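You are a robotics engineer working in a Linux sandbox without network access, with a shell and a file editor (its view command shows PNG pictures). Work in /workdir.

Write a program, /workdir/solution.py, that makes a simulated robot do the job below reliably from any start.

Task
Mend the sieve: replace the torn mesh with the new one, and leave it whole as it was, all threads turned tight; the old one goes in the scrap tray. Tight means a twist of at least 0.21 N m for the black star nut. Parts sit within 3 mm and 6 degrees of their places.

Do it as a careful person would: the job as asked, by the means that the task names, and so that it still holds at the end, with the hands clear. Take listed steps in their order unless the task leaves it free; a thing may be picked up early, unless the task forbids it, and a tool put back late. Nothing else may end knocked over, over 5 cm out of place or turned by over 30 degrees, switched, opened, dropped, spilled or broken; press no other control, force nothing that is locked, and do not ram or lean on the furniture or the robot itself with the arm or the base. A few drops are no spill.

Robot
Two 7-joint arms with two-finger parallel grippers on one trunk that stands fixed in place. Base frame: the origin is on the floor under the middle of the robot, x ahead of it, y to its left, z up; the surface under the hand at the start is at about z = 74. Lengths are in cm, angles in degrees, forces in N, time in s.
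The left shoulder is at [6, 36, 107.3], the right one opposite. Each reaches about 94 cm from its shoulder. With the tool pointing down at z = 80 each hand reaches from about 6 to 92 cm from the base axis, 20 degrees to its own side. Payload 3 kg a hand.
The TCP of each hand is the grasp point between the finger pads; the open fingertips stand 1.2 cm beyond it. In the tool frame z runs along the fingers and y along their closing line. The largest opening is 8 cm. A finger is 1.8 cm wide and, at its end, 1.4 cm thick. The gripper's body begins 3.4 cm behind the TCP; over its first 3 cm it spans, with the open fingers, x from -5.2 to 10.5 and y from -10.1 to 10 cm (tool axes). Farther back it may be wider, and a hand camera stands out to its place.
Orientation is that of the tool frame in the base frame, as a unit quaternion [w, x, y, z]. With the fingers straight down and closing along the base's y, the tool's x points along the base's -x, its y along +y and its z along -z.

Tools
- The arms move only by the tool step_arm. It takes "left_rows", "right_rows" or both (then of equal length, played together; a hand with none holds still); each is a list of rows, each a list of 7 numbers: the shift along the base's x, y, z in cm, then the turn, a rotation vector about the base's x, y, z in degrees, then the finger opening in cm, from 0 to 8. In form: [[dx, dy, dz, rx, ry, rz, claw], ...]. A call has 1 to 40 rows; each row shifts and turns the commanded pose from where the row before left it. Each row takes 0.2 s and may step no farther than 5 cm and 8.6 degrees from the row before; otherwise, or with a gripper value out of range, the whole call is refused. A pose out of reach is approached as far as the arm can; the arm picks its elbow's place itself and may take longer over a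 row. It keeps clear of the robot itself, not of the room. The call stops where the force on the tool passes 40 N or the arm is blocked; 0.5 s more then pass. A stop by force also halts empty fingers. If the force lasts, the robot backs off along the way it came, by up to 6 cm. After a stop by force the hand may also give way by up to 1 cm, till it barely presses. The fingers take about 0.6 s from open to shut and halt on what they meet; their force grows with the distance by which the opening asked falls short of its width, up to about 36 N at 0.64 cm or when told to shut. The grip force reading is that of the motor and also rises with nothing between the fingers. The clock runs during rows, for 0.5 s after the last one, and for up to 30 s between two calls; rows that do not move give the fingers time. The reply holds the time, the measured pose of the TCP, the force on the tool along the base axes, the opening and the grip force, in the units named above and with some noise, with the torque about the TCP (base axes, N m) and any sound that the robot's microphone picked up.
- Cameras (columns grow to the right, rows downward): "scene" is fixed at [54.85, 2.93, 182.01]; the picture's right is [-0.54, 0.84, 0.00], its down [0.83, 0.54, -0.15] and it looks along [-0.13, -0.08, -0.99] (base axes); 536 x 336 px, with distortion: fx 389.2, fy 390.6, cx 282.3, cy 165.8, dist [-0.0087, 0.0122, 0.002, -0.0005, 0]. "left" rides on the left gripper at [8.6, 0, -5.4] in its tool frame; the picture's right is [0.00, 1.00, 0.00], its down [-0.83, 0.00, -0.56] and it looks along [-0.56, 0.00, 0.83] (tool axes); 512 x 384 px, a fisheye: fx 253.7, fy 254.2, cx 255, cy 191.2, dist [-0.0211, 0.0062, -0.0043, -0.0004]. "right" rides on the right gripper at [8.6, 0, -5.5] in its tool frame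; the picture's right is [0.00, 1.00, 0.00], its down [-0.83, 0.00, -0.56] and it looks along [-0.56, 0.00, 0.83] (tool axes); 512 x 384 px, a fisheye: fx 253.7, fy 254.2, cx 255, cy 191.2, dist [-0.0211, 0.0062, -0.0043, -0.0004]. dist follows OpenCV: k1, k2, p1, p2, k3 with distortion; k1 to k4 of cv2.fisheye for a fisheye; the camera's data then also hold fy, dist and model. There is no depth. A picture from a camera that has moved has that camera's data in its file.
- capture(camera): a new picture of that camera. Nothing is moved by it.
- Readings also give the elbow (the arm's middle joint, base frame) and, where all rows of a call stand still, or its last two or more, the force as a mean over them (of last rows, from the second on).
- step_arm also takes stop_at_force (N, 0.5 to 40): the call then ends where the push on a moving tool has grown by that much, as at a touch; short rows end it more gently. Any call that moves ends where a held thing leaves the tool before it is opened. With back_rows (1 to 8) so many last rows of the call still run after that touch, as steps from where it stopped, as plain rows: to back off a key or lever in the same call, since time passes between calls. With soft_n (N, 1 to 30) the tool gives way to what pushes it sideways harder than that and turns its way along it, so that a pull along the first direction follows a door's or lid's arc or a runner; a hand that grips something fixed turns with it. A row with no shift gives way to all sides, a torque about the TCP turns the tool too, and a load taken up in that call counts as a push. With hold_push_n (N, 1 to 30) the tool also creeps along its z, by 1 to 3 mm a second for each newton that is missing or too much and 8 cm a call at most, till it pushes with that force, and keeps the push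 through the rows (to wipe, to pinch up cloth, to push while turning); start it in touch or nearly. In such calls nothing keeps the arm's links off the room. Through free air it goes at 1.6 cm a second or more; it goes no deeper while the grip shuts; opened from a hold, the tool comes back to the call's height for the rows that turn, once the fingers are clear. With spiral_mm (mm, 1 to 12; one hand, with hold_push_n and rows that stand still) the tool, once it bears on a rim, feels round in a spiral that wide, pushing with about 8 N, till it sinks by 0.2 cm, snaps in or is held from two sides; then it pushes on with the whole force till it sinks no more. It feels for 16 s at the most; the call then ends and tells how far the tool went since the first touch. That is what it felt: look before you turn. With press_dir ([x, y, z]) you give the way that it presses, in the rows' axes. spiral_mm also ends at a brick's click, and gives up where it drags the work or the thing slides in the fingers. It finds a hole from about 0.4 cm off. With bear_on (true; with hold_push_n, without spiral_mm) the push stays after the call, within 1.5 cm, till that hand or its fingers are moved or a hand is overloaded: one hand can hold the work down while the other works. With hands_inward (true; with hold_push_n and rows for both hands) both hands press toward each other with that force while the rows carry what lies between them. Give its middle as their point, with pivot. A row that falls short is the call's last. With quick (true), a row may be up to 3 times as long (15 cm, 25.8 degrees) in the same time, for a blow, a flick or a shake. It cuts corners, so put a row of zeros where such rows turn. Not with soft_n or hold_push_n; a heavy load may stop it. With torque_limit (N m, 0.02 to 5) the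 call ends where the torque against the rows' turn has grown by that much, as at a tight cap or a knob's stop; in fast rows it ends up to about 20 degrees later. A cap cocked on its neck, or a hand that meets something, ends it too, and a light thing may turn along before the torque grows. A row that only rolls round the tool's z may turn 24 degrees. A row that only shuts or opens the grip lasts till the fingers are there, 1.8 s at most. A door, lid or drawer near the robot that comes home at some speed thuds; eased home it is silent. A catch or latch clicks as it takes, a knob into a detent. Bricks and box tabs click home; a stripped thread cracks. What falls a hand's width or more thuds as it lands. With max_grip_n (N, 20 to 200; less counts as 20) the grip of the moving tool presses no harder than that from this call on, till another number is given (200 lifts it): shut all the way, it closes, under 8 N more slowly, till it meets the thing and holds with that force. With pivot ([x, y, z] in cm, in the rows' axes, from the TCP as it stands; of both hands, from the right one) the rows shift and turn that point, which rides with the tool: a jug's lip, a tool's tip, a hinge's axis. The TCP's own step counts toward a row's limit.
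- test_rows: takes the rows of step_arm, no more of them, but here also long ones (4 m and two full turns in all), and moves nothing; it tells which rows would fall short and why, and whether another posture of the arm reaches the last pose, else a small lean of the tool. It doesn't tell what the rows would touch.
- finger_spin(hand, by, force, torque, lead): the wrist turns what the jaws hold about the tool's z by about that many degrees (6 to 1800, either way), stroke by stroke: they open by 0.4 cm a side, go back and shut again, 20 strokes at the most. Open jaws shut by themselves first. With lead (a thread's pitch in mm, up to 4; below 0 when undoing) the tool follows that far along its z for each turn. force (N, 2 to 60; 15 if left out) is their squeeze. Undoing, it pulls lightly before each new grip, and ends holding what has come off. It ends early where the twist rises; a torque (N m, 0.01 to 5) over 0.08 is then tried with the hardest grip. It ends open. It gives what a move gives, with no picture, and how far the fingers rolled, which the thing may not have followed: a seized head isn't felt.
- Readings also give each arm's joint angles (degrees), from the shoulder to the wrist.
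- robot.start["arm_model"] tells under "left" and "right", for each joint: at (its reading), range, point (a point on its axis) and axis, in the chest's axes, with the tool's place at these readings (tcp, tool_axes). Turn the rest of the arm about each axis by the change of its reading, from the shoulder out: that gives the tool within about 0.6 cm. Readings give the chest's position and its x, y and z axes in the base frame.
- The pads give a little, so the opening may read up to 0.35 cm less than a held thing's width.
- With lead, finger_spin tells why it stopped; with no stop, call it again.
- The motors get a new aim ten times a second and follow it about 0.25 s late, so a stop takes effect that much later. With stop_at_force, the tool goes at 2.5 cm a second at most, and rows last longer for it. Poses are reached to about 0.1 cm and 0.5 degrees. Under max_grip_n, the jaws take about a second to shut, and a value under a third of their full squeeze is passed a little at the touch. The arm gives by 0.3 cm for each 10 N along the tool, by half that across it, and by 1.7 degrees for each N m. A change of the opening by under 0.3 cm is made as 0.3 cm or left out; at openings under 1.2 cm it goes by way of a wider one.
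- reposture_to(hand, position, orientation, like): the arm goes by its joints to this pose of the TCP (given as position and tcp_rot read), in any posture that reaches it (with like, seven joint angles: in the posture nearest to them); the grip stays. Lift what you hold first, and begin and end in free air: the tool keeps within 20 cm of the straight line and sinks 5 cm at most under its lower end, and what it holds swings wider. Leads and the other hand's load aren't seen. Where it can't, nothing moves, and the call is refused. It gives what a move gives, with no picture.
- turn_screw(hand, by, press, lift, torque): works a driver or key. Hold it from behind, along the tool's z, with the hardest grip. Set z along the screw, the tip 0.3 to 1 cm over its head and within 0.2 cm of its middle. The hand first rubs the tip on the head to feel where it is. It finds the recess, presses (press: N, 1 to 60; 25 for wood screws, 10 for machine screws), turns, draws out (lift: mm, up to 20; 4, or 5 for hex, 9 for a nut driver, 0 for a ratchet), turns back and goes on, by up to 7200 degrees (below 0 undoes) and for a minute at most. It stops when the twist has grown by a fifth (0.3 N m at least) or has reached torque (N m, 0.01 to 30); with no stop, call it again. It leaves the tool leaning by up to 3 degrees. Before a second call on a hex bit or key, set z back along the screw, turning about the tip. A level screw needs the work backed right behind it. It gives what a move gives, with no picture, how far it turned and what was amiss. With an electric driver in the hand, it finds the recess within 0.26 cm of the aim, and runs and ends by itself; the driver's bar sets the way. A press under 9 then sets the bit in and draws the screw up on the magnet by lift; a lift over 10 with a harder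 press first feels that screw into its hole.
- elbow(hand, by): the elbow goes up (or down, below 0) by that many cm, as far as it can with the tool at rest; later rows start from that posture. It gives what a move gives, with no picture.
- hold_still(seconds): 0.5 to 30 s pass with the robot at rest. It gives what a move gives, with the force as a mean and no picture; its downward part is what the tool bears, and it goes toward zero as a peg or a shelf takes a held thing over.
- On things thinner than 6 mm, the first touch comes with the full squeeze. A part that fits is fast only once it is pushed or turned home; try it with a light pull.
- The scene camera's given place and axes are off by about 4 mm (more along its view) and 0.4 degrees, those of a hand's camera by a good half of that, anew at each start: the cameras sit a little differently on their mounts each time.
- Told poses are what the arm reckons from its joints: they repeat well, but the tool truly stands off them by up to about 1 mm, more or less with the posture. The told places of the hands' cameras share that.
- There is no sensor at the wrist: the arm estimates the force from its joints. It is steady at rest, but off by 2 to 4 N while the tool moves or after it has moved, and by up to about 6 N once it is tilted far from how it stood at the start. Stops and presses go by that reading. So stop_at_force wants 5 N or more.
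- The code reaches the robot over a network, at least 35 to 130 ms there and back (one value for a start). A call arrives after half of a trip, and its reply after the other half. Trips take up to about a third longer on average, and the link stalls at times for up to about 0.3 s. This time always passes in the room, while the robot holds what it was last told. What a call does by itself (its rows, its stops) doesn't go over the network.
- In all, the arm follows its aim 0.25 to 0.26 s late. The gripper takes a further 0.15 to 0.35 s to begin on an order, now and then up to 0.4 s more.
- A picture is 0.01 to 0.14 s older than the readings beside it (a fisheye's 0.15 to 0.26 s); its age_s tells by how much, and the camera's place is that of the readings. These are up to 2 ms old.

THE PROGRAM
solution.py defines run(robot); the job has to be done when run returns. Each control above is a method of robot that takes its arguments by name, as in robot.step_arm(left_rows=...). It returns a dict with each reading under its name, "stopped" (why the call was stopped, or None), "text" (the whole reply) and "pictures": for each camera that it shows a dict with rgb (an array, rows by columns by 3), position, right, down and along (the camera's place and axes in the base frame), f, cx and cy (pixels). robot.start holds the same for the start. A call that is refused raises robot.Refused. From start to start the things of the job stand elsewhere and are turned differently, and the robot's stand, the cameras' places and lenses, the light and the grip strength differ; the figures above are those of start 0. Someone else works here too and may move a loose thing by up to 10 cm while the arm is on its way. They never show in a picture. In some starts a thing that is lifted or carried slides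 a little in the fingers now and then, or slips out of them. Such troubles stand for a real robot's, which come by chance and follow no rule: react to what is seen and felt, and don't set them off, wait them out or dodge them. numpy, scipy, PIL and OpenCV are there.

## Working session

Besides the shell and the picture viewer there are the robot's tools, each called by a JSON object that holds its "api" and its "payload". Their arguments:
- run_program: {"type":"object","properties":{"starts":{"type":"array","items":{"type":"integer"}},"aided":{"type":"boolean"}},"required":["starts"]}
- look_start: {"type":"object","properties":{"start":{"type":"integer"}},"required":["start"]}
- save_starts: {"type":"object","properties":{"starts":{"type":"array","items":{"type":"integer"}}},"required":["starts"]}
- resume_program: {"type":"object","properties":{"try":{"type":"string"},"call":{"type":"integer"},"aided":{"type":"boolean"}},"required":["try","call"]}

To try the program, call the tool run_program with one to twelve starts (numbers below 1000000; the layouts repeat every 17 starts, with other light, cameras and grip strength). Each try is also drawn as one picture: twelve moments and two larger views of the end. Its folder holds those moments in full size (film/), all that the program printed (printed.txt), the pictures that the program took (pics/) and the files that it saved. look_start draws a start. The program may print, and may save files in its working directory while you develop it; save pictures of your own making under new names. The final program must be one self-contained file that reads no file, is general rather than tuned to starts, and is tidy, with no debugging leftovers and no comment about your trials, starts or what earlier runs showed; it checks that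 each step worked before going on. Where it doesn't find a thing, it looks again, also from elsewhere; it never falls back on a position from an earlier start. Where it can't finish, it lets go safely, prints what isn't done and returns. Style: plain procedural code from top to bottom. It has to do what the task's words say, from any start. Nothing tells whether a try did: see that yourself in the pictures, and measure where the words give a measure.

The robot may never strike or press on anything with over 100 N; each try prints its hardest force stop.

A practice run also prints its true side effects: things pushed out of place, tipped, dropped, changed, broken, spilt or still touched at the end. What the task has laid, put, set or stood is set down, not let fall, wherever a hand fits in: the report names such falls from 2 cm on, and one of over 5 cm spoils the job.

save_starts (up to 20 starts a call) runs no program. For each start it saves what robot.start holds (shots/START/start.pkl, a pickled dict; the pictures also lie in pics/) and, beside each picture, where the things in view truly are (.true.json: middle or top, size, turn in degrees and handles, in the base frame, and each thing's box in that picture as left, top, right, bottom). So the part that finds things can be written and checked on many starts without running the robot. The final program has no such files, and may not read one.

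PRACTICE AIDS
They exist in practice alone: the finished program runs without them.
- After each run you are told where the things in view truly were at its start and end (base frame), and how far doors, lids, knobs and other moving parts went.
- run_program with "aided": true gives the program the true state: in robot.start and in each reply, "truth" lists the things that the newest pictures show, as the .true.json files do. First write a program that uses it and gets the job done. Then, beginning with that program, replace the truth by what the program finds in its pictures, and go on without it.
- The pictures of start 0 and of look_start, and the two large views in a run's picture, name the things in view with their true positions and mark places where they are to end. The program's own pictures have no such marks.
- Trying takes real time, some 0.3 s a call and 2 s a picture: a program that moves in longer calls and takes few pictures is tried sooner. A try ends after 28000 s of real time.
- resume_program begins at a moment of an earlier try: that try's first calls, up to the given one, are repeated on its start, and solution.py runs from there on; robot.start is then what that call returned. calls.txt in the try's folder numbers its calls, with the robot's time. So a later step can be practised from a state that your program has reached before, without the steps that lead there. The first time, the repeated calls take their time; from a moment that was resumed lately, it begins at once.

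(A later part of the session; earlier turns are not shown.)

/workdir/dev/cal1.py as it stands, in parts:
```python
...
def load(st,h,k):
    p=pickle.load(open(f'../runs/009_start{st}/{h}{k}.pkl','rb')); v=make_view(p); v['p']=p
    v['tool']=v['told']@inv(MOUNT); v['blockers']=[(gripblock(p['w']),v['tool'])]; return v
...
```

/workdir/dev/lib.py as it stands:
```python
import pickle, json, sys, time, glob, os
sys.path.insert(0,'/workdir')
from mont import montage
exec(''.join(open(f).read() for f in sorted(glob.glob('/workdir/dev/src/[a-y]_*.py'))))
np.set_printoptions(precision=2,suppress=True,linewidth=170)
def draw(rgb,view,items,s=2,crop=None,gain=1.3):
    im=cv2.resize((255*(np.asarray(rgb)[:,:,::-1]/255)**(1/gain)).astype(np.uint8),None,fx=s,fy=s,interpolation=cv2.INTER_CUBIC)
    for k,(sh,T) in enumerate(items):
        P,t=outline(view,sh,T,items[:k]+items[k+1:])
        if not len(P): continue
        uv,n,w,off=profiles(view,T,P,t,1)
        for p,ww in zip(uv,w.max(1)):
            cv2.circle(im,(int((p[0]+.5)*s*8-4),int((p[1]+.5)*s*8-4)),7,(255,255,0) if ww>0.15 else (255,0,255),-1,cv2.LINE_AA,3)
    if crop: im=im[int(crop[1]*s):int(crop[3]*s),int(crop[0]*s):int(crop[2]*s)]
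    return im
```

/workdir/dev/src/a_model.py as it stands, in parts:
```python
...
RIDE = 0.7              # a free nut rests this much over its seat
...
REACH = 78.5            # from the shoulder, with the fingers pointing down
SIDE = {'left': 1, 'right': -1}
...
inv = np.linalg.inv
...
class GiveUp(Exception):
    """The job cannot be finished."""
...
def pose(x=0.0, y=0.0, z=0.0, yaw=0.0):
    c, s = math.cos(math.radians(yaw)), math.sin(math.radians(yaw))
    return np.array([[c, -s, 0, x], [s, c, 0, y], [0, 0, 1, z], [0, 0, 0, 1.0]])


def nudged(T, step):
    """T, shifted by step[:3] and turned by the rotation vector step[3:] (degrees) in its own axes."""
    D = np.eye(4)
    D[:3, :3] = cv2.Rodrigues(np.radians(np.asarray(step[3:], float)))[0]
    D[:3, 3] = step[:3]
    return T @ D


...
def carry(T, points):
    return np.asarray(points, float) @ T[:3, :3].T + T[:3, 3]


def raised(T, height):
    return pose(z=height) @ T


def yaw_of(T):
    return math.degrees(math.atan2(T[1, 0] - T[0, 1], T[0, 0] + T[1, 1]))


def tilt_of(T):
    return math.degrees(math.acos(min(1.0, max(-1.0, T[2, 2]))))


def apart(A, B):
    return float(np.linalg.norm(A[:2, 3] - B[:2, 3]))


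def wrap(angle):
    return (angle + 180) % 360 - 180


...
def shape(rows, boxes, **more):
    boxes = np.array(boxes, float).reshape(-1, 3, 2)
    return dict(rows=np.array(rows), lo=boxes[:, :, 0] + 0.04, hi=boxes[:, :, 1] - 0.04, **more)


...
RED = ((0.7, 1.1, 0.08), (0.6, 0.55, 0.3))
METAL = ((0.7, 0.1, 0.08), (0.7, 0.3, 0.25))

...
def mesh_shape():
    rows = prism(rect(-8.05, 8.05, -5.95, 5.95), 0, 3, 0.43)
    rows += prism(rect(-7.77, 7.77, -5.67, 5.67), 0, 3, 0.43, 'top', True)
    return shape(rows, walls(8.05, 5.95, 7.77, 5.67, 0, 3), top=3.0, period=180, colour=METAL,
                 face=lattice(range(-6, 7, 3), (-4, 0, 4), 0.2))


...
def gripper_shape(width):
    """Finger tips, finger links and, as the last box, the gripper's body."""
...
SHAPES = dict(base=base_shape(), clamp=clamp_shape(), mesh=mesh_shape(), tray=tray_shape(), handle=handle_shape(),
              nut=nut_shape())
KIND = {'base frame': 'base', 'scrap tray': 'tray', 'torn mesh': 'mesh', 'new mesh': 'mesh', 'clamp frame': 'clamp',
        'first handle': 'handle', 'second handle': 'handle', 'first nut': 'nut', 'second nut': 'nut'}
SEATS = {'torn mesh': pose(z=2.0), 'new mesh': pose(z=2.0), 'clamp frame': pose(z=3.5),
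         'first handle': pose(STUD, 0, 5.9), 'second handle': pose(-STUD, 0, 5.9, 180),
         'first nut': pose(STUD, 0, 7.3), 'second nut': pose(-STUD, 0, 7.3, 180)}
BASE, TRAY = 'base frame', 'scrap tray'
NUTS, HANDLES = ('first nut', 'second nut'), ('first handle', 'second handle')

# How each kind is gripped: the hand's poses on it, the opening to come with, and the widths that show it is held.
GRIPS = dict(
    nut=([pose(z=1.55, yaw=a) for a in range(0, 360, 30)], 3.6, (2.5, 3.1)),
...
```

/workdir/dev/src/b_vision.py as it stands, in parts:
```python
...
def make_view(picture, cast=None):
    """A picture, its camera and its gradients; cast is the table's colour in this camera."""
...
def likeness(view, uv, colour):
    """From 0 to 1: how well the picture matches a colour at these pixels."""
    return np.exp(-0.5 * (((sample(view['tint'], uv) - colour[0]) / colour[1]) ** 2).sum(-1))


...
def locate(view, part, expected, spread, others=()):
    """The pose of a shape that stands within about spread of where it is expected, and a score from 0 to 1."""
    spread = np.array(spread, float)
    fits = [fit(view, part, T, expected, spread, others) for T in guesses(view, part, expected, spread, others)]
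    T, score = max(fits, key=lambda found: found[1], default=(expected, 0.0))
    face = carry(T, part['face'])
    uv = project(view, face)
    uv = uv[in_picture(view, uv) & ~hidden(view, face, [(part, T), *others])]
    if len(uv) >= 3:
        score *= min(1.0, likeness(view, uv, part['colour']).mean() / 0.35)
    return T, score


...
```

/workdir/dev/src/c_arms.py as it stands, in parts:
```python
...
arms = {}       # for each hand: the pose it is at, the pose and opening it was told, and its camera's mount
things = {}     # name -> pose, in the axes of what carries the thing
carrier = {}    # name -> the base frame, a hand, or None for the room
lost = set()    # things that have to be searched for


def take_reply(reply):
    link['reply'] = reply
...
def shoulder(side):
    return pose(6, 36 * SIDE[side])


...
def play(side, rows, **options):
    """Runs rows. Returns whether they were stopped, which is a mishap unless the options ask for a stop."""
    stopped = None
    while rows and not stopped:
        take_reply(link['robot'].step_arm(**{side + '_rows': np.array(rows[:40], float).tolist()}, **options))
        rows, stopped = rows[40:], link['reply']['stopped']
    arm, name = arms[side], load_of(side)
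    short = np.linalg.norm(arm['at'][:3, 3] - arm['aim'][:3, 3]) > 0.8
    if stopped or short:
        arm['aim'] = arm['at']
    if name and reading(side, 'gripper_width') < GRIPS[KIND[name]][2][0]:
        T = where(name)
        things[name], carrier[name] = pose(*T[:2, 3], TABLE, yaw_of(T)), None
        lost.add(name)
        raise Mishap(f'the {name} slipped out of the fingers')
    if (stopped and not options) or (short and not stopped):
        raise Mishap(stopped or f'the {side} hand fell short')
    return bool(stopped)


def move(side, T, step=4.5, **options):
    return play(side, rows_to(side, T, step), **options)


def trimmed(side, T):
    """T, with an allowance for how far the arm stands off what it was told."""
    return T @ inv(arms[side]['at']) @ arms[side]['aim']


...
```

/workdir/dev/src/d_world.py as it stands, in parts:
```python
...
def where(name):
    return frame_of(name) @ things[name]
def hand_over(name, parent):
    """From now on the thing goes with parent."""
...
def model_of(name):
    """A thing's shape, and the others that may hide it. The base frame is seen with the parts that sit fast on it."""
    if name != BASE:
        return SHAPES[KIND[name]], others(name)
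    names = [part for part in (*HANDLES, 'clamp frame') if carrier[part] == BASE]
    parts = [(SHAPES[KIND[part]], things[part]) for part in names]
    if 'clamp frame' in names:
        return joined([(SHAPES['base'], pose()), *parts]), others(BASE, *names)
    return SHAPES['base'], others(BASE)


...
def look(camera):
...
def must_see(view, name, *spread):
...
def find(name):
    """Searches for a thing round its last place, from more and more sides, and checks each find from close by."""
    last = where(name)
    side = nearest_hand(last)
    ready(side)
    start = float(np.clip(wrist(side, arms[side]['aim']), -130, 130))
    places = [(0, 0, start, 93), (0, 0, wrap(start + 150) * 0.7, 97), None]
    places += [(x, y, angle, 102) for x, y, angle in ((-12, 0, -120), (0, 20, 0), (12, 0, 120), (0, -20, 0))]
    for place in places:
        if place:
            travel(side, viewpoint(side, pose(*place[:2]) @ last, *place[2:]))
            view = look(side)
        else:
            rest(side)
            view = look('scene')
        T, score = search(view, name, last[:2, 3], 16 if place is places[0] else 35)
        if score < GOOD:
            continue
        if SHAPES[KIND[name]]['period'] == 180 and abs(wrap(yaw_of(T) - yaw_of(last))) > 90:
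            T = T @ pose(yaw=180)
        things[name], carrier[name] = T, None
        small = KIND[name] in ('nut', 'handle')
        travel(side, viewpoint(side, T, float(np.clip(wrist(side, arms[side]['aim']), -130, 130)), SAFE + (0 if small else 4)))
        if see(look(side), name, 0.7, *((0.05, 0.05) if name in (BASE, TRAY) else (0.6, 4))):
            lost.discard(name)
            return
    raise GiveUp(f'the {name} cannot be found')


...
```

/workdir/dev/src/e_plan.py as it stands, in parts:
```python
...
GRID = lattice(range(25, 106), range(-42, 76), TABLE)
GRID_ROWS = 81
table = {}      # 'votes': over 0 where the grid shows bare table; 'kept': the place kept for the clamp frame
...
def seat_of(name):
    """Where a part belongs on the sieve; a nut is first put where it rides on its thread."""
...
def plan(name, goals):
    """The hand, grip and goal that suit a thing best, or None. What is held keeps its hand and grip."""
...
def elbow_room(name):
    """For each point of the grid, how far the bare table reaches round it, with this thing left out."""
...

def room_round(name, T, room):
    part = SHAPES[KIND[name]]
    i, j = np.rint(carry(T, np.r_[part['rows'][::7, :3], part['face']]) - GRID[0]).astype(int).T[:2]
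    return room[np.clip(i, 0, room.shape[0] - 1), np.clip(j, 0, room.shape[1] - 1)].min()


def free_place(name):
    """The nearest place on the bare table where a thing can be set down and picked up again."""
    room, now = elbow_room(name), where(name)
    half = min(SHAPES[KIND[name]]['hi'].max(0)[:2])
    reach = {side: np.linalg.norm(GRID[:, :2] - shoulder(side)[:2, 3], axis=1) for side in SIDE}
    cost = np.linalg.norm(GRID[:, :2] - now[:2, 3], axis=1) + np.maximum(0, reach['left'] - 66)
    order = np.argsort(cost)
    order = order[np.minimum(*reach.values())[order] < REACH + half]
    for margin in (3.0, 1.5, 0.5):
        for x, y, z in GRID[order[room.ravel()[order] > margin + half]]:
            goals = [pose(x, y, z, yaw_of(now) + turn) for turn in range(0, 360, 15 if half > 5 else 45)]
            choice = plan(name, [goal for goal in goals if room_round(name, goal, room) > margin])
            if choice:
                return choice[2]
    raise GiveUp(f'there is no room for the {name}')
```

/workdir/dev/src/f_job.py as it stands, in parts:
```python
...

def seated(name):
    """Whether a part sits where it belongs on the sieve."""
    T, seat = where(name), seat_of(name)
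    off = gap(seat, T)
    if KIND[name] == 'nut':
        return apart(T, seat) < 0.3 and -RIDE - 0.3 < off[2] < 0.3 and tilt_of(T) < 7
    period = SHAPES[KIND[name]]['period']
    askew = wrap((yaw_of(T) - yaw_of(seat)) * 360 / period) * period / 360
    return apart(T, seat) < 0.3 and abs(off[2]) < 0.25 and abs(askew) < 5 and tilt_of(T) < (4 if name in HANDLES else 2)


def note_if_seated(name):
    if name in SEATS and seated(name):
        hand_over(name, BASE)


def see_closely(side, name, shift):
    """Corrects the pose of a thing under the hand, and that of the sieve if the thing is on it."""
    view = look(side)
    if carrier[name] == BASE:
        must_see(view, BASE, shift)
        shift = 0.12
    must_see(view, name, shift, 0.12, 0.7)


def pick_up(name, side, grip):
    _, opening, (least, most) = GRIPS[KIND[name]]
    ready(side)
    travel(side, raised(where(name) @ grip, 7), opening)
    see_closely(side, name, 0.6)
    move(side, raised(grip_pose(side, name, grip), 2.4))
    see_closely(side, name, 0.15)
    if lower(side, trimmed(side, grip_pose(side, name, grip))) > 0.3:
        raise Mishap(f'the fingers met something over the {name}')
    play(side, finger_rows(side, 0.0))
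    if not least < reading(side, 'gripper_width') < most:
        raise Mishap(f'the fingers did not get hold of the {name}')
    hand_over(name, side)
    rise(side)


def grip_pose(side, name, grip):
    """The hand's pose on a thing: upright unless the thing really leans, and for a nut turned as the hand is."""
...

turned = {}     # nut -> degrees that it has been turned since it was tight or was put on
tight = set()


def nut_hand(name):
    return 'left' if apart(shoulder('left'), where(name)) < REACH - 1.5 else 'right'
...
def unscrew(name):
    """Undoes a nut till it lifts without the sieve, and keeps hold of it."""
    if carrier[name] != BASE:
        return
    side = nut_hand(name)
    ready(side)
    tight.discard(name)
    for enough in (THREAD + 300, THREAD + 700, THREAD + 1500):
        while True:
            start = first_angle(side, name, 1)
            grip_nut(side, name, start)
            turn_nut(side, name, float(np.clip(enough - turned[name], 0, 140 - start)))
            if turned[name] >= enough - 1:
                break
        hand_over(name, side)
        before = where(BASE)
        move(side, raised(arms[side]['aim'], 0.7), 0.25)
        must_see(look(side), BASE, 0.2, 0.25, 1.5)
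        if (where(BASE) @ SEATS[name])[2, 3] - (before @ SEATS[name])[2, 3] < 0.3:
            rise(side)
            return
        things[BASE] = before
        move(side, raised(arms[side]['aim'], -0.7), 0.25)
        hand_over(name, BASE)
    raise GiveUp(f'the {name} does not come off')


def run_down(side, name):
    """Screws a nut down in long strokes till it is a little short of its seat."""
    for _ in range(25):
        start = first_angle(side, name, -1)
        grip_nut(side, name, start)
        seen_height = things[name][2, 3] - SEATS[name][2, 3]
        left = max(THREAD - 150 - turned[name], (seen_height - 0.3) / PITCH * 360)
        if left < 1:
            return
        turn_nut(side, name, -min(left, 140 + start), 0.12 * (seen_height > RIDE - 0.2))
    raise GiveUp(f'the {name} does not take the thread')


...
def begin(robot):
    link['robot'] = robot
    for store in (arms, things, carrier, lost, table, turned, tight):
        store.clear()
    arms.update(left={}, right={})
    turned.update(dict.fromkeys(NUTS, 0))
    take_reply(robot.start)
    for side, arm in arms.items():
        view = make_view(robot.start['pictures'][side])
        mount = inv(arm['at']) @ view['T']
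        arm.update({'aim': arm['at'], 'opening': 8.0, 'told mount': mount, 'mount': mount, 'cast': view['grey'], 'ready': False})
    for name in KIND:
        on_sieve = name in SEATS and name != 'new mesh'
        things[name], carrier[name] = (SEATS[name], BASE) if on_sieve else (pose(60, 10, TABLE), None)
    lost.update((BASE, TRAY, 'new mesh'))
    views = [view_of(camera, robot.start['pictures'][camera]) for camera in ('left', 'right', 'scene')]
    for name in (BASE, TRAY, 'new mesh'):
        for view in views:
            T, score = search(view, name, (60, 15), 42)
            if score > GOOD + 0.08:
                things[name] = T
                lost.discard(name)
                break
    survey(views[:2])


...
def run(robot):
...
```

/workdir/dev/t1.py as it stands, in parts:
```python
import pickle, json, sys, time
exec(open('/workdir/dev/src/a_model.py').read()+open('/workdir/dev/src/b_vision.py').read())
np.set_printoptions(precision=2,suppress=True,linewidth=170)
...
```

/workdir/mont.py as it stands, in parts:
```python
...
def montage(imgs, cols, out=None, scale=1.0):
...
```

```bash
cd /workdir && cat >> dev/lib.py <<'E'
def load_state(f):
    for store,new in zip((arms,things,carrier,lost,table,turned,tight),pickle.load(open(f,'rb'))): store.clear(); store.update(new)
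def pic_files(d): return sorted(f for f in glob.glob(d+'/pics/*.png') if not os.path.basename(f).startswith('000'))
def load_pic(d,n):
    """The view and state of call n of a run."""
    ss=sorted(glob.glob(d+'/s[0-9]*.pkl')); k=ss.index(f'{d}/s{n:04d}.pkl'); s=pickle.load(open(ss[k],'rb'))
    f=[x for x in glob.glob(f'{d}/pics/*_{s["camera"]}.png') if int(os.path.basename(x).split('_')[0])==PICNO(d,n)][0]
    p=json.load(open(f[:-4]+'.json')); p['rgb']=cv2.imread(f)[:,:,::-1].copy()
    for store,new in ((arms,s['arms']),(things,s['things']),(carrier,s['carrier']),(lost,s['lost'])): store.clear(); store.update(new)
    v=make_view(p,arms[s['camera']]['cast'] if s['camera'] in SIDE else None); v['T']=s['T']; v['rgb']=p['rgb']; v['truth']=s['truth']
    if s['camera'] in SIDE: v.update(side=s['camera'],blockers=[(gripper_shape(s['width']),arms[s['camera']]['at'])])
    return v
def PICNO(d,n):
    ss=sorted(glob.glob(d+'/s[0-9]*.pkl')); return int(os.path.basename(pic_files(d)[ss.index(f'{d}/s{n:04d}.pkl')]).split('_')[0])
def map_image(k=3):
    im=np.repeat((table['votes']>0).reshape(GRID_ROWS,-1,1),3,2).astype(np.uint8)*110+40; im=cv2.resize(im,None,fx=k,fy=k,interpolation=0)
    for n in things:
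        for p in carry(where(n),SHAPES[KIND[n]]['rows'][:,:3]): cv2.circle(im,(int((p[1]+42.5)*k),int((p[0]-24.5)*k)),0,dict(nut=(0,0,0),handle=(0,255,0),tray=(0,0,255),mesh=(255,255,255)).get(KIND[n],(0,200,255)),-1)
    return im
E
ls runs/014_start13/pics | head -20; ls runs/014_start13/pics/*.png | wc -l; ls runs/014_start13/s[0-9]*.pkl | wc -l; cat runs/014_start13/pics/$(ls runs/014_start13/pics | grep json | sed -n 8p) | head -c 600
cat > dev/t5.py <<'E'
exec(open('/workdir/dev/lib.py').read())
ims=[]
for d in sorted(glob.glob(f'/workdir/runs/{sys.argv[1]}*')):
    for n in (3,5,7): ims.append(cv2.resize(load_pic(d,n)['rgb'][:,:,::-1],None,fx=.7,fy=.7))
    load_state(sorted(glob.glob(d+'/state*.pkl'))[-1]); ims.append(map_image())
montage(ims,4,'/workdir/view/a.png')
E
python dev/t5.py 014
```

```text
000_left.json
000_left.png
000_right.json
000_right.png
000_scene.json
000_scene.png
004_left.json
004_left.png
007_left.json
007_left.png
009_left.json
009_left.png
013_left.json
013_left.png
016_left.json
016_left.png
021_left.json
021_left.png
027_left.json
027_left.png
75
72
{"position": [83.76, 18.01, 90.05], "right": [0.0015, -1.0, -0.0018], "down": [-0.8259, -0.0023, 0.5638], "along": [-0.5638, 0.0006, -0.8259], "f": 253.7, "cx": 255.0, "cy": 191.2, "fy": 254.2, "dist": [-0.0211, 0.0062, -0.0043, -0.0004], "model": "fisheye", "age_s": 0.245}
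```

View /workdir/view/a.png

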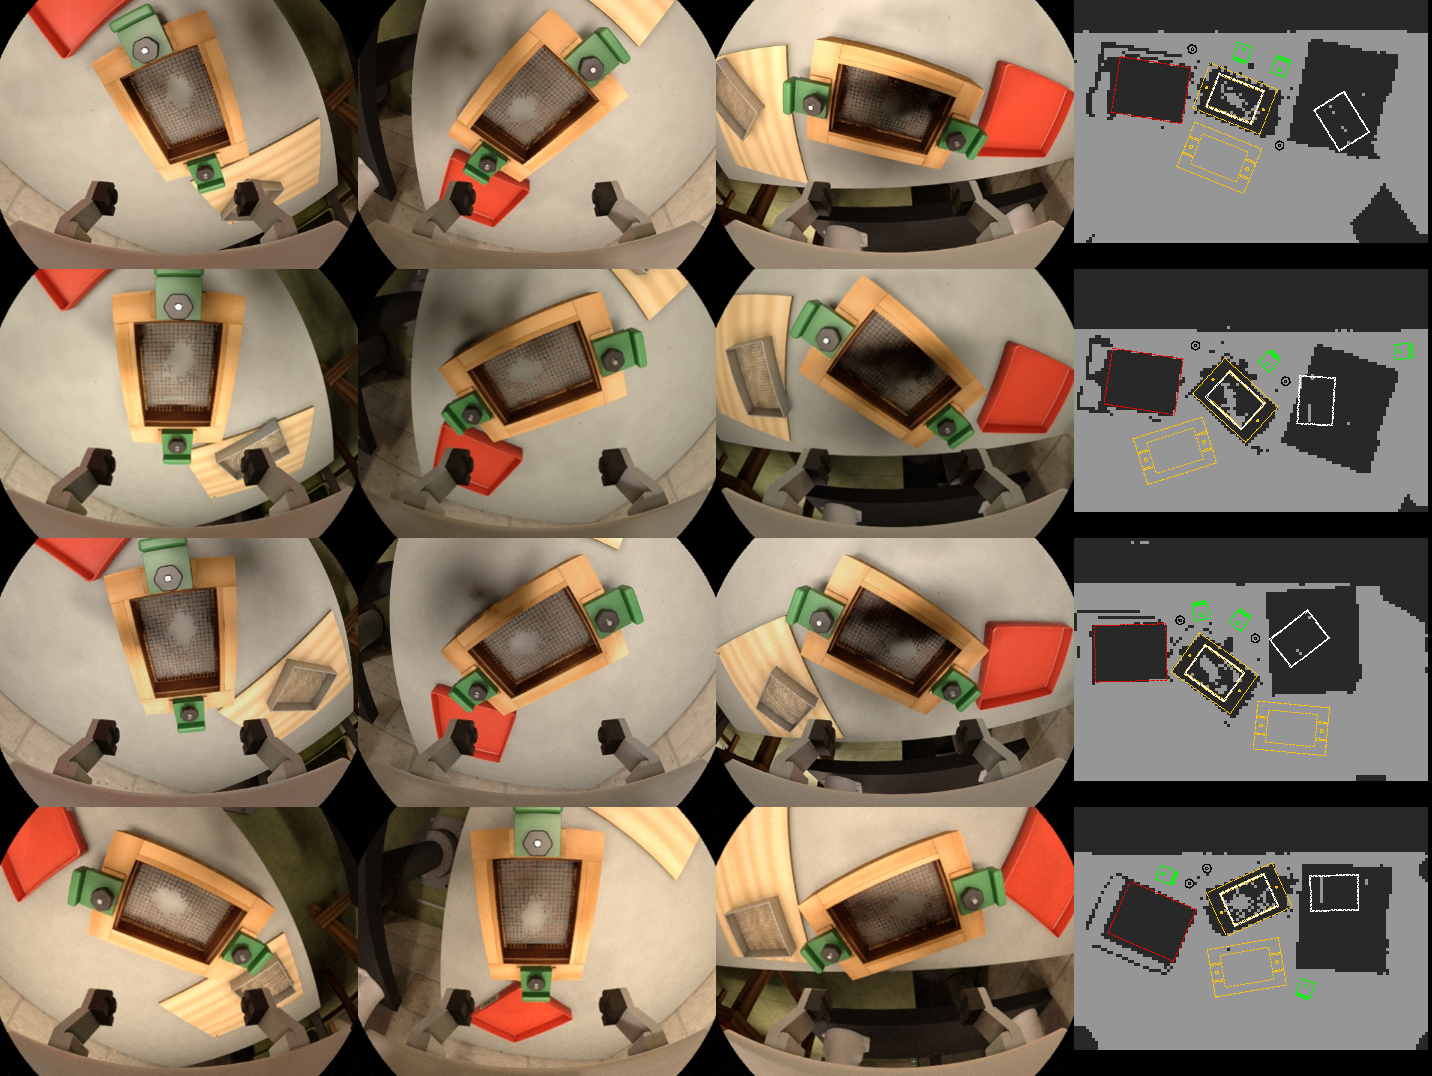

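```bash
cd /workdir && cat > dev/ed.py <<'E'
def sub(f,a,b):
    s=open('/workdir/dev/src/'+f).read(); assert s.count(a)==1,(f,a,s.count(a)); open('/workdir/dev/src/'+f,'w').write(s.replace(a,b))
def swap(f,start,end,new):
    s=open('/workdir/dev/src/'+f).read(); a=s.index(start); b=s.index(end,a+1) if end else len(s); open('/workdir/dev/src/'+f,'w').write(s[:a]+new+s[b:])
E
python - <<'E'
exec(open('dev/ed.py').read())
sub('a_model.py',"METAL = ((0.7, 0.1, 0.08), (0.7, 0.3, 0.25))","GAUZE = ((0.7, 0.3, 0.08), (0.8, 0.9, 0.4))")
sub('a_model.py',"colour=METAL","colour=GAUZE")
sub('a_model.py',"NUTS, HANDLES = ('first nut', 'second nut'), ('first handle', 'second handle')\n",
"NUTS, HANDLES = ('first nut', 'second nut'), ('first handle', 'second handle')\nUNDER = dict(zip(NUTS, HANDLES))\nLEANING = nudged(pose(1.9), [0, 0, 0, 0, 8, 0]) @ pose(-1.9)    # a loose handle tips over the clamp frame's edge\n")
sub('c_arms.py',"lost = set()    # things that have to be searched for\n","lost = set()    # things that have to be searched for\ntight = set()   # nuts that are tight\nturned = {}     # nut -> degrees that it has been turned since it was tight or was put on\n")
sub('f_job.py',"turned = {}     # nut -> degrees that it has been turned since it was tight or was put on\ntight = set()\n\n\n","")
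sub('c_arms.py',"""    if stopped or short:
        arm['aim'] = arm['at']
""","""    arm['aim'] = (arm['at'] if stopped or short else arm['aim']).copy()
    arm['aim'][:3, 3] = np.clip(arm['aim'][:3, 3], arm['at'][:3, 3] - 0.1, arm['at'][:3, 3] + 0.1)
""")
sub('d_world.py',"names = [part for part in (*HANDLES, 'clamp frame') if carrier[part] == BASE]","names = [part for part in (*(UNDER[nut] for nut in sorted(tight)), 'clamp frame') if carrier[part] == BASE]")
sub('b_vision.py',"score *= min(1.0, likeness(view, uv, part['colour']).mean() / 0.35)","score *= min(1.0, float(likeness(view, uv, part['colour']).mean()) / 0.35)")
swap('e_plan.py','def room_round',None,'''def room_round(name, T, room):
    part = SHAPES[KIND[name]]
    i, j = np.rint(carry(T, np.r_[part['rows'][:, :3], part['face']]) - GRID[0]).astype(int).T[:2]
    return room[np.clip(i, 0, room.shape[0] - 1), np.clip(j, 0, room.shape[1] - 1)].min()


def free_place(name):
    """A place on the bare table, near and roomy, where a thing can be set down and picked up again."""
    room, now = elbow_room(name), where(name)
    half = min(SHAPES[KIND[name]]['hi'].max(0)[:2])
    reach = {side: np.linalg.norm(GRID[:, :2] - shoulder(side)[:2, 3], axis=1) for side in SIDE}
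    cost = np.linalg.norm(GRID[:, :2] - now[:2, 3], axis=1) + np.maximum(0, reach['left'] - 66)
    usable = np.minimum(*reach.values()) < REACH + half
    places = [(cost[i] + more, margin, i) for margin, more in ((3.5, 0), (2.5, 8), (1.5, 25))
              for i in np.flatnonzero(usable & (room.ravel() > margin + half))]
    for _, margin, i in sorted(places):
        goals = [pose(*GRID[i], yaw_of(now) + turn) for turn in range(0, 360, 15 if half > 5 else 45)]
        choice = plan(name, [goal for goal in goals if room_round(name, goal, room) > margin])
        if choice:
            return choice[2]
    raise GiveUp(f'there is no room for the {name}')


''')
swap('f_job.py','def seated','def note_if_seated','''def seated(name):
    """Whether a part sits where it belongs on the sieve. A nut may ride high, and a handle lean, till it is tight."""
    T, seat = where(name), seat_of(name)
    rise, tilt = T[2, 3] - seat[2, 3], tilt_of(T)
    if KIND[name] == 'nut':
        return apart(T, seat) < 0.3 and -RIDE - 0.3 < rise < 0.3 and tilt < 7
    period = SHAPES[KIND[name]]['period']
    askew = wrap((yaw_of(T) - yaw_of(seat)) * 360 / period) * period / 360
    if name in HANDLES and name not in map(UNDER.get, tight):
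        return apart(T, seat) < 0.35 and -0.25 < rise < 0.5 and abs(askew) < 4 and tilt < 11
    return apart(T, seat) < 0.3 and abs(rise) < 0.25 and abs(askew) < 5 and tilt < 2.5


''')
sub('f_job.py',"    must_see(view, name, shift, 0.12, 0.7)\n","    must_see(view, name, shift, 0.12, 2.5 if name in HANDLES else 0.7)\n")
sub('f_job.py',"""    hand_over(name, side)
    rise(side)


def grip_pose""","""    leaning = name in HANDLES and carrier[name] == BASE
    hand_over(name, side)
    if leaning:
        move(side, trimmed(side, raised(seat_of(name), 0.5) @ inv(things[name])))
    rise(side)


def grip_pose""")
sub('f_job.py',"""    view = look(side)
    must_see(view, name, 0.2, 0.3, 2)
""","""    if name in HANDLES:
        things[name] = things[name] @ LEANING
    view = look(side)
    must_see(view, name, 0.2, 0.3, 4 if name in HANDLES else 2)
""")
sub('f_job.py',"    tight.discard(name)\n","    tight.discard(name)\n    things[UNDER[name]] = SEATS[UNDER[name]] @ LEANING\n")
sub('f_job.py',"    run_down(side, name)\n","    run_down(side, name)\n    things[UNDER[name]] = SEATS[UNDER[name]]\n")
sub('f_job.py',"    turned.update(dict.fromkeys(NUTS, 0))\n","    turned.update(dict.fromkeys(NUTS, 0))\n    tight.update(NUTS)\n")
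E
./mk.sh; python dev/t3.py 2 8 13 14
```

```text
1378 solution.py
2 set() left left 4.3 0.9
8 set() left left 4.2 0.9
13 set() left left 4.3 0.9
14 set() right left 4.2 0.9
```

{"api": "run_program", "payload": {"starts": [2,3,4,7,8,16], "aided": true}}

```text
start 2: the program ran to its end; ended at 421 s after 255 calls; force stops 0; side effects: none; picture: runs/015_start2/film.png
truly, at the start (base frame, cm): sieve base frame middle [62.9, 16.9, 78.6], turned -93.0 degrees; new mesh middle [63.8, 43.0, 76.4], turned -10.0 degrees; sieve clamp frame middle [62.9, 16.9, 78.9], turned -93.0 degrees; green sieve handle middle [63.6, 28.5, 81.3], turned 87.0 degrees; green sieve handle middle [62.3, 5.2, 81.3], turned -93.0 degrees; black star nut middle [63.5, 26.9, 82.1], turned -93.0 degrees; black star nut middle [62.3, 6.8, 82.1], turned -93.0 degrees; torn mesh middle [62.9, 16.9, 77.5], turned -93.0 degrees; scrap tray top [63.1, -18.0, 74.4], turned -121.0 degrees; scrap tray middle [63.1, -18.0, 75.7], turned -121.0 degrees; mesh board middle [62.3, 52.8, 75.1], turned -104.0 degrees
truly, at the end (base frame, cm): sieve base frame middle [62.5, 13.5, 78.6], turned -92.0 degrees; new mesh middle [62.5, 13.4, 77.5], turned -92.0 degrees; sieve clamp frame middle [81.1, 12.1, 75.4], turned -91.0 degrees; green sieve handle middle [46.5, 24.0, 75.4], turned 178.0 degrees; green sieve handle middle [46.6, 9.0, 75.4], turned 178.0 degrees; black star nut middle [51.8, 34.0, 74.8], turned 75.0 degrees; black star nut middle [47.9, -0.2, 74.8], turned 160.0 degrees; torn mesh middle [63.0, -17.8, 75.9], turned -121.0 degrees; scrap tray top [63.1, -18.0, 74.4], turned -121.0 degrees; scrap tray middle [63.1, -18.0, 75.7], turned -121.0 degrees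; mesh board middle [62.3, 52.8, 75.1], turned -104.0 degrees
[202] Trying again: the new mesh is not where it was
[248] Trying again: the clamp frame is not where it was
[253] Stopped, as there is no room for the clamp frame. Not done: put the clamp frame on; put the first handle on; put the second handle on; put the first nut on; tighten the first nut; put the second nut on; tighten the second nut

start 3: the program ran to its end; ended at 427 s after 260 calls; force stops 0; side effects: none; picture: runs/015_start3/film.png
truly, at the start (base frame, cm): sieve base frame middle [62.5, 15.4, 78.6], turned -63.0 degrees; new mesh middle [59.7, 51.1, 76.4], turned -148.0 degrees; sieve clamp frame middle [62.5, 15.4, 78.9], turned -63.0 degrees; green sieve handle middle [57.1, 25.8, 81.3], turned 117.0 degrees; green sieve handle middle [67.9, 5.0, 81.3], turned -63.0 degrees; black star nut middle [57.8, 24.4, 82.1], turned -63.0 degrees; black star nut middle [67.1, 6.5, 82.1], turned -63.0 degrees; torn mesh middle [62.5, 15.4, 77.5], turned -63.0 degrees; scrap tray top [59.7, -17.8, 74.4], turned -70.0 degrees; scrap tray middle [59.7, -17.8, 75.7], turned -70.0 degrees; mesh board middle [63.9, 52.9, 75.1], turned -82.0 degrees
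truly, at the end (base frame, cm): sieve base frame middle [61.7, 16.3, 78.6], turned -60.0 degrees; new mesh middle [61.7, 16.2, 77.5], turned -60.0 degrees; sieve clamp frame middle [82.0, 22.0, 75.4], turned -60.0 degrees; green sieve handle middle [47.7, 8.1, 75.4], turned -149.0 degrees; green sieve handle middle [73.8, -3.3, 75.4], turned -59.0 degrees; black star nut middle [44.8, 28.0, 74.8], turned -170.0 degrees; black star nut middle [53.9, -1.2, 74.8], turned -72.0 degrees; torn mesh middle [59.6, -17.8, 75.9], turned -70.0 degrees; scrap tray top [59.7, -17.8, 74.4], turned -70.0 degrees; scrap tray middle [59.7, -17.8, 75.7], turned -70.0 degrees; mesh board middle [63.9, 52.9, 75.1], turned -82.0 degrees
[190] Trying again: the new mesh slipped out of the fingers
[207] Trying again: the base frame is not where it was
[216] Trying again: the base frame is not where it was
[225] Trying again: the base frame is not where it was
[234] Trying again: the base frame is not where it was
[243] Trying again: the base frame is not where it was
[252] Trying again: the base frame is not where it was
[253] Stopped, as a step failed again and again. Not done: put the new mesh on; put the clamp frame on; put the first handle on; put the second handle on; put the first nut on; tighten the first nut; put the second nut on; tighten the second nut
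[253] While leaving: there is no room for the new mesh

start 4: the program ran to its end; ended at 365 s after 200 calls; force stops 0; side effects: none; picture: runs/015_start4/film.png
truly, at the start (base frame, cm): sieve base frame middle [54.4, 5.7, 78.6], turned -90.0 degrees; new mesh middle [50.0, 33.4, 76.4], turned -132.0 degrees; sieve clamp frame middle [54.4, 5.7, 78.9], turned -90.0 degrees; green sieve handle middle [54.4, 17.4, 81.3], turned 90.0 degrees; green sieve handle middle [54.3, -6.0, 81.3], turned -90.0 degrees; black star nut middle [54.4, 15.8, 82.1], turned -90.0 degrees; black star nut middle [54.3, -4.4, 82.1], turned -90.0 degrees; torn mesh middle [54.4, 5.7, 77.5], turned -90.0 degrees; scrap tray top [48.0, -21.5, 74.4], turned -85.0 degrees; mesh board middle [55.2, 40.3, 75.1], turned -86.0 degrees; scrap tray middle [48.0, -21.5, 75.7], turned -85.0 degrees
truly, at the end (base frame, cm): sieve base frame middle [53.0, 4.6, 78.6], turned -93.0 degrees; new mesh middle [50.0, 33.4, 76.4], turned -132.0 degrees; sieve clamp frame middle [75.0, 11.0, 75.4], turned -93.0 degrees; green sieve handle middle [80.7, 29.9, 75.4], turned -3.0 degrees; green sieve handle middle [69.7, -8.1, 75.4], turned -3.0 degrees; black star nut middle [39.9, 20.0, 74.8], turned 167.0 degrees; black star nut middle [62.0, -15.1, 74.8], turned -19.0 degrees; torn mesh middle [59.7, 66.0, 75.5], turned 3.0 degrees; scrap tray top [48.0, -21.5, 74.4], turned -85.0 degrees; scrap tray middle [48.0, -21.5, 75.7], turned -85.0 degrees; mesh board middle [55.2, 40.3, 75.1], turned -86.0 degrees
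[184] Trying again: the left hand fell short
[185] Trying again: the left hand fell short
[186] Trying again: the left hand fell short
[187] Trying again: the left hand fell short
[188] Trying again: the left hand fell short
[189] Trying again: the left hand fell short
[190] Trying again: the left hand fell short
[190] Stopped, as a step failed again and again. Not done: put the torn mesh in the scrap tray; put the new mesh on; put the clamp frame on; put the first handle on; put the second handle on; put the first nut on; tighten the first nut; put the second nut on; tighten the second nut

start 7: the program ran to its end; ended at 437 s after 264 calls; force stops 0; side effects: none; picture: runs/015_start7/film.png
truly, at the start (base frame, cm): sieve base frame middle [59.8, 17.8, 78.6], turned -44.0 degrees; new mesh middle [63.7, 51.8, 76.4], turned 94.0 degrees; sieve clamp frame middle [59.8, 17.8, 78.9], turned -44.0 degrees; green sieve handle middle [51.3, 25.9, 81.3], turned 136.0 degrees; green sieve handle middle [68.3, 9.8, 81.3], turned -44.0 degrees; black star nut middle [52.5, 24.8, 82.1], turned -44.0 degrees; black star nut middle [67.1, 10.9, 82.1], turned -44.0 degrees; torn mesh middle [59.8, 17.8, 77.5], turned -44.0 degrees; scrap tray top [63.5, -16.0, 74.4], turned -103.0 degrees; scrap tray middle [63.5, -16.0, 75.7], turned -103.0 degrees; mesh board middle [59.2, 48.4, 75.1], turned -89.0 degrees
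truly, at the end (base frame, cm): sieve base frame middle [58.5, 17.6, 78.6], turned -44.0 degrees; new mesh middle [87.0, 48.2, 75.5], turned 90.0 degrees; sieve clamp frame middle [86.0, 22.0, 75.4], turned -59.0 degrees; green sieve handle middle [47.2, -5.3, 75.4], turned -45.0 degrees; green sieve handle middle [75.2, 1.9, 75.4], turned -44.0 degrees; black star nut middle [45.0, 6.8, 74.8], turned -60.0 degrees; black star nut middle [51.9, 1.9, 74.8], turned -65.0 degrees; torn mesh middle [63.4, -15.8, 75.9], turned -103.0 degrees; scrap tray top [63.5, -16.0, 74.4], turned -103.0 degrees; mesh board middle [59.2, 48.4, 75.1], turned -89.0 degrees; scrap tray middle [63.5, -16.0, 75.7], turned -103.0 degrees
[192] Trying again: the base frame is not where it was
[208] Trying again: the base frame is not where it was
[217] Trying again: the base frame is not where it was
[226] Trying again: the base frame is not where it was
[235] Trying again: the base frame is not where it was
[244] Trying again: the base frame is not where it was
[253] Trying again: the base frame is not where it was
[254] Stopped, as a step failed again and again. Not done: put the new mesh on; put the clamp frame on; put the first handle on; put the second handle on; put the first nut on; tighten the first nut; put the second nut on; tighten the second nut

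start 8: the program ran to its end; ended at 473 s after 300 calls; force stops 0; side effects: none; picture: runs/015_start8/film.png
truly, at the start (base frame, cm): sieve base frame middle [66.5, 13.2, 78.6], turned -110.0 degrees; new mesh middle [65.7, 48.9, 76.4], turned 173.0 degrees; sieve clamp frame middle [66.5, 13.2, 78.9], turned -110.0 degrees; green sieve handle middle [70.5, 24.2, 81.3], turned 70.0 degrees; green sieve handle middle [62.5, 2.2, 81.3], turned -110.0 degrees; black star nut middle [70.0, 22.7, 82.1], turned -110.0 degrees; black star nut middle [63.0, 3.7, 82.1], turned -110.0 degrees; torn mesh middle [66.5, 13.2, 77.5], turned -110.0 degrees; scrap tray top [65.0, -17.8, 74.4], turned -90.0 degrees; scrap tray middle [65.0, -17.8, 75.7], turned -90.0 degrees; mesh board middle [60.5, 46.6, 75.1], turned -93.0 degrees
truly, at the end (base frame, cm): sieve base frame middle [65.1, 10.3, 78.6], turned -107.0 degrees; new mesh middle [65.1, 10.2, 77.5], turned 73.0 degrees; sieve clamp frame middle [65.0, 10.3, 78.9], turned -107.0 degrees; green sieve handle middle [50.6, 19.4, 75.4], turned 163.0 degrees; green sieve handle middle [47.5, 6.3, 75.4], turned 163.0 degrees; black star nut middle [53.9, 27.1, 74.8], turned -121.0 degrees; black star nut middle [49.1, -3.0, 74.8], turned -29.0 degrees; torn mesh middle [64.9, -17.8, 75.9], turned -91.0 degrees; scrap tray top [65.0, -17.8, 74.4], turned -90.0 degrees; mesh board middle [60.5, 46.6, 75.1], turned -93.0 degrees; scrap tray middle [65.0, -17.8, 75.7], turned -90.0 degrees
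[243] Trying again: the first handle is not where it was
[252] Trying again: the first handle is not where it was
[261] Trying again: the first handle is not where it was
[270] Trying again: the first handle is not where it was
[279] Trying again: the first handle is not where it was
[288] Trying again: the first handle is not where it was
[297] Trying again: the first handle is not where it was
[298] Stopped, as a step failed again and again. Not done: put the first handle on; put the second handle on; put the first nut on; tighten the first nut; put the second nut on; tighten the second nut

start 16: the program ran to its end; ended at 263 s after 141 calls; force stops 1, the hardest at 40 N; side effects: none; picture: runs/015_start16/film.png
truly, at the start (base frame, cm): sieve base frame middle [50.4, 4.8, 78.6], turned -114.0 degrees; new mesh middle [53.2, 44.9, 76.4], turned -55.0 degrees; sieve clamp frame middle [50.4, 4.8, 78.9], turned -114.0 degrees; green sieve handle middle [55.2, 15.5, 81.3], turned 66.0 degrees; green sieve handle middle [45.6, -5.9, 81.3], turned -114.0 degrees; black star nut middle [54.5, 14.0, 82.1], turned -114.0 degrees; black star nut middle [46.3, -4.4, 82.1], turned -114.0 degrees; torn mesh middle [50.4, 4.8, 77.5], turned -114.0 degrees; scrap tray top [57.6, -27.1, 74.4], turned -111.0 degrees; scrap tray middle [57.6, -27.1, 75.7], turned -111.0 degrees; mesh board middle [56.9, 43.4, 75.1], turned -95.0 degrees
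truly, at the end (base frame, cm): sieve base frame middle [50.4, 3.7, 78.6], turned -112.0 degrees; new mesh middle [53.2, 44.9, 76.4], turned -55.0 degrees; sieve clamp frame middle [50.4, 3.7, 78.9], turned -112.0 degrees; green sieve handle middle [55.0, 14.6, 81.3], turned 68.0 degrees; green sieve handle middle [45.8, -7.2, 81.3], turned -113.0 degrees; black star nut middle [63.0, 21.1, 74.8], turned 47.0 degrees; black star nut middle [40.3, -16.4, 74.8], turned -127.0 degrees; torn mesh middle [50.4, 3.8, 77.5], turned -113.0 degrees; scrap tray top [57.6, -27.1, 74.4], turned -111.0 degrees; scrap tray middle [57.6, -27.1, 75.7], turned -111.0 degrees
[70] Trying again: stopped in row 3 (left hand): the force on the tool passed its limit at 40 N (the readings are from after the stop); the commanded pose is now the measured one
[127] Trying again: the left hand fell short
[128] Trying again: the left hand fell short
[129] Trying again: the left hand fell short
[130] Trying again: the left hand fell short
[131] Trying again: the left hand fell short
[132] Trying again: the left hand fell short
[133] Trying again: the left hand fell short
[133] Stopped, as a step failed again and again. Not done: put the second nut aside; take the first handle off; take the second handle off; take the clamp frame off; put the torn mesh in the scrap tray; put the new mesh on; put the clamp frame on; put the first handle on; put the second handle on; put the first nut on; tighten the first nut; put the second nut on; tighten the second nut
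[134] While leaving: the left hand fell short
[138] While getting clear: the left hand fell short
[139] While leaving: the left hand fell short
[140] While getting clear: the left hand fell short
```

```bash
cd /workdir; cat > dev/lg.sh <<'E'
#!/bin/sh
# lg.sh run_start from to
awk -F'[[|]' -v a=$2 -v b=$3 '$2>=a && $2<=b' /workdir/runs/$1/log.txt | sed "s/ truetilt 0 *$//; s/stopped in row \([0-9]*\) ([a-z]* hand): the force on the tool changed.*/TOUCH\1/; s/{'stop_at_force': \([0-9]*\)}/saf\1/; s/  */ /g; s/, / /g; s/ frame//" | cut -c1-${4:-170}
E
chmod +x dev/lg.sh; dev/lg.sh 015_start16 64 74; dev/lg.sh 015_start16 118 128; echo; dev/lg.sh 015_start4 172 185; grep -n "fell short\|out of reach" runs/015_start4/calls.txt | head -3; sed -n '183,185p' runs/015_start4/calls.txt | cut -c1-400
```

```text
[64|133s] see first nut [0.74] (63.02 21.01 74.02 y-132.4 t0.3) err [ 0.02 -0.09 0.02] y0.6
[64|133s] STEP unscrew second nut
[65|134s] step l n2 [62.97 21.06 87.99] aim (63.05 21.10 88.00 y-136.4 t0.1) F[0.1 -0.3 0.6] w3.58 j3 12.3 
[66|137s] step l n9 [46.25 -5.35 89.86] aim (46.29 -5.26 89.88 y-160.7 t0.0) F[-0.8 -0.4 0.2] w3.3 j3 22.9 
[67|137s] see base [0.93] (50.31 3.87 74.00 y65.9 t0.0) err [-0.09 -0.03 0. ] y-0.1
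[67|137s] see second nut [0.7] (46.17 -5.35 81.32 y-113.9 t0.0) err [-0.03 -0.05 0.02] y0.1
[68|138s] step l n2 [46.18 -5.48 84.65] aim (46.17 -5.35 84.67 y-160.8 t0.0) F[0.4 -0.4 0.8] w3.3 j3 20.7 
[69|138s] see base [0.81] (50.33 3.84 74.01 y65.8 t0.0) err [-0.07 -0.06 0.01] y-0.2
[69|138s] see second nut [0.71] (46.18 -5.36 81.35 y-113.3 t0.1) err [-0.02 -0.06 0.05] y0.7
[70|140s] step l n4 [46.16 -5.47 84.07] aim (46.18 -5.36 82.90 y-160.8 t0.0) F[0.9 0.0 0.8] w3.3 j3 20.4 stopped in row 3 (left hand): the force on the tool passed its li
[70|140s] !! Trying again: stopped in row 3 (left hand): the force on the tool passed its limit at 40 N (the readings are from after the stop); the commanded pose is now 
[71|141s] step l n1 [46.16 -5.47 84.06] aim (46.16 -5.47 84.07 y-160.5 t0.2) F[0.8 0.0 0.8] w4.1 j3 20.5 
[72|142s] step l n2 [46.19 -5.5 88.07] aim (46.16 -5.47 88.00 y-160.5 t0.2) F[0.6 -0.1 -0.1] w4.1 j3 22.7 
[73|143s] step l n3 [46.17 -5.38 89.93] aim (46.18 -5.36 89.90 y-160.8 t0.0) F[0.5 -2.1 0.4] w3.39 j3 23.7 
[74|143s] see base [0.93] (50.33 3.85 74.01 y65.9 t0.0) err [-0.07 -0.05 0.01] y-0.1
[74|143s] see second nut [0.66] (46.20 -5.36 81.35 y-113.8 t0.0) err [-0. -0.06 0.05] y0.2
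[118|234s] step l n9 [46.63 -5.64 83.77] aim (46.57 -5.59 83.70 y49.3 t0.0) F[0.0 -0.3 0.1] w2.88 j3 -45.9 
[119|237s] step l n12 [46.57 -5.61 85.49] aim (46.57 -5.59 85.37 y-160.7 t0.0) F[0.3 1.1 1.2] w3.36 j3 -10.9 
[120|237s] see base [0.84] (50.43 3.68 74.00 y67.7 t0.0) err [-0.07 -0.12 0. ] y-0.3
[120|237s] see second nut [0.76] (46.57 -5.69 82.06 y40.4 t0.1) err [-0.03 -0.09 0.06] y-0.6
[121|239s] step l n4 [46.56 -5.73 83.59] aim (46.57 -5.69 83.61 y-160.8 t0.0) F[-0.6 -0.3 2.5] w2.72 j3 -10.2 
[122|241s] step l n7 [46.62 -5.69 83.74] aim (46.57 -5.69 83.66 y-10.8 t0.0) F[1.9 0.7 0.7] w2.72 j3 -37.1 
[123|243s] step l n3 [46.6 -5.69 84.44] aim (46.57 -5.69 84.36 y-10.8 t0.0) F[0.7 0.0 0.3] w2.72 j3 -37.6 
[124|243s] see base [0.71] (50.58 3.58 73.99 y67.5 t1.7) err [ 0.07 -0.03 -0.01] y-0.5
[125|244s] step l n1 [46.6 -5.69 85.62] aim (46.57 -5.69 85.61 y-10.8 t0.0) F[-0.6 -0.9 0.4] w2.72 j3 -38.5 
[126|245s] elbo l n0 [46.67 -5.62 85.66] aim (46.57 -5.69 85.61 y-10.8 t0.0) F[1.0 0.2 0.1] w2.72 j3 -13.0 {'hand': 'left' 'by': 20} 
[126|245s] STEP take_off second nut
[127|247s] step l n9 [40.41 -16.29 85.55] aim (40.03 -16.97 80.74 y34.3 t0.2) F[0.1 -0.2 0.1] w2.72 j3 -17.3 
[127|247s] !! Trying again: the left hand fell short
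[128|248s] step l n4 [40.38 -16.31 85.56] aim (40.04 -17.97 80.74 y30.9 t0.2) F[-0.4 -0.5 0.2] w2.72 j3 -17.4 
[128|248s] !! Trying again: the left hand fell short

[172|328s] step l n3 [68.27 11.38 76.58] aim (68.31 11.33 76.43 y-92.8 t0.0) F[1.4 0.0 -0.8] w2.56 j3 4.2 saf7 
[173|329s] step l n1 [68.26 11.37 76.39] aim (68.31 11.33 76.48 y-92.8 t0.0) F[0.4 0.6 -0.4] w3.96 j3 4.2 
[174|330s] step l n3 [68.26 11.33 83.35] aim (68.31 11.33 83.48 y-92.8 t0.0) F[0.4 0.6 -0.4] w3.96 j3 5.2 
[175|330s] see clamp [0.91] (74.90 10.94 74.05 y87.0 t0.1) err [-0.1 -0.06 0.1 ] y0.0
[175|330s] STEP scrap torn mesh
[176|332s] step l n2 [68.21 11.38 87.99] aim (68.31 11.33 88.00 y-92.8 t0.0) F[0.9 0.7 0.3] w3.96 j3 5.8 
[177|334s] step l n7 [47.08 3.83 86.03] aim (47.10 3.83 86.04 y-92.4 t0.0) F[0.7 -0.5 -1.8] w1.96 j3 11.3 
[178|334s] see base [0.85] (52.91 4.61 74.01 y87.4 t0.0) err [-0.09 0.01 0.01] y0.4
[178|334s] see torn mesh [0.76] (52.97 4.54 76.02 y87.4 t0.1) err [-0.03 0.04 0.02] y0.4
[179|335s] step l n2 [47.03 3.86 81.43] aim (47.13 3.81 81.43 y-92.6 t0.0) F[1.3 2.4 -1.3] w1.96 j3 7.7 
[180|335s] see base [0.86] (52.89 4.49 73.99 y87.4 t0.0) err [-0.11 -0.1 -0.01] y0.4
[180|335s] see torn mesh [0.74] (52.96 4.52 76.04 y87.3 t0.2) err [-0.03 0.03 0.04] y0.3
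[181|337s] step l n5 [47.24 3.83 79.0] aim (47.24 3.77 79.04 y-92.5 t0.1) F[1.2 1.8 -0.4] w1.96 j3 6.9 saf7 
[182|338s] step l n1 [47.24 3.83 79.0] aim (47.24 3.77 79.04 y-92.5 t0.1) F[1.1 1.8 -0.5] w0.23 j3 7.0 
[183|340s] step l n6 [47.16 3.78 87.45] aim (47.24 3.77 87.50 y-92.5 t0.1) F[1.1 -0.7 0.1] w0.23 j3 10.0 
[184|342s] step l n12 [43.66 -16.67 87.41] aim (42.46 -23.63 86.28 y-85.1 t0.2) F[1.3 0.3 -1.8] w0.23 j3 12.2 
[184|342s] !! Trying again: the left hand fell short
[185|343s] step l n5 [43.66 -16.64 87.43] aim (42.46 -23.63 86.28 y-85.1 t0.2) F[1.3 0.3 -1.8] w0.23 j3 12.2 
[185|343s] !! Trying again: the left hand fell short
183 340.2 s step_arm
184 342.4 s step_arm
185 343.1 s step_arm
```

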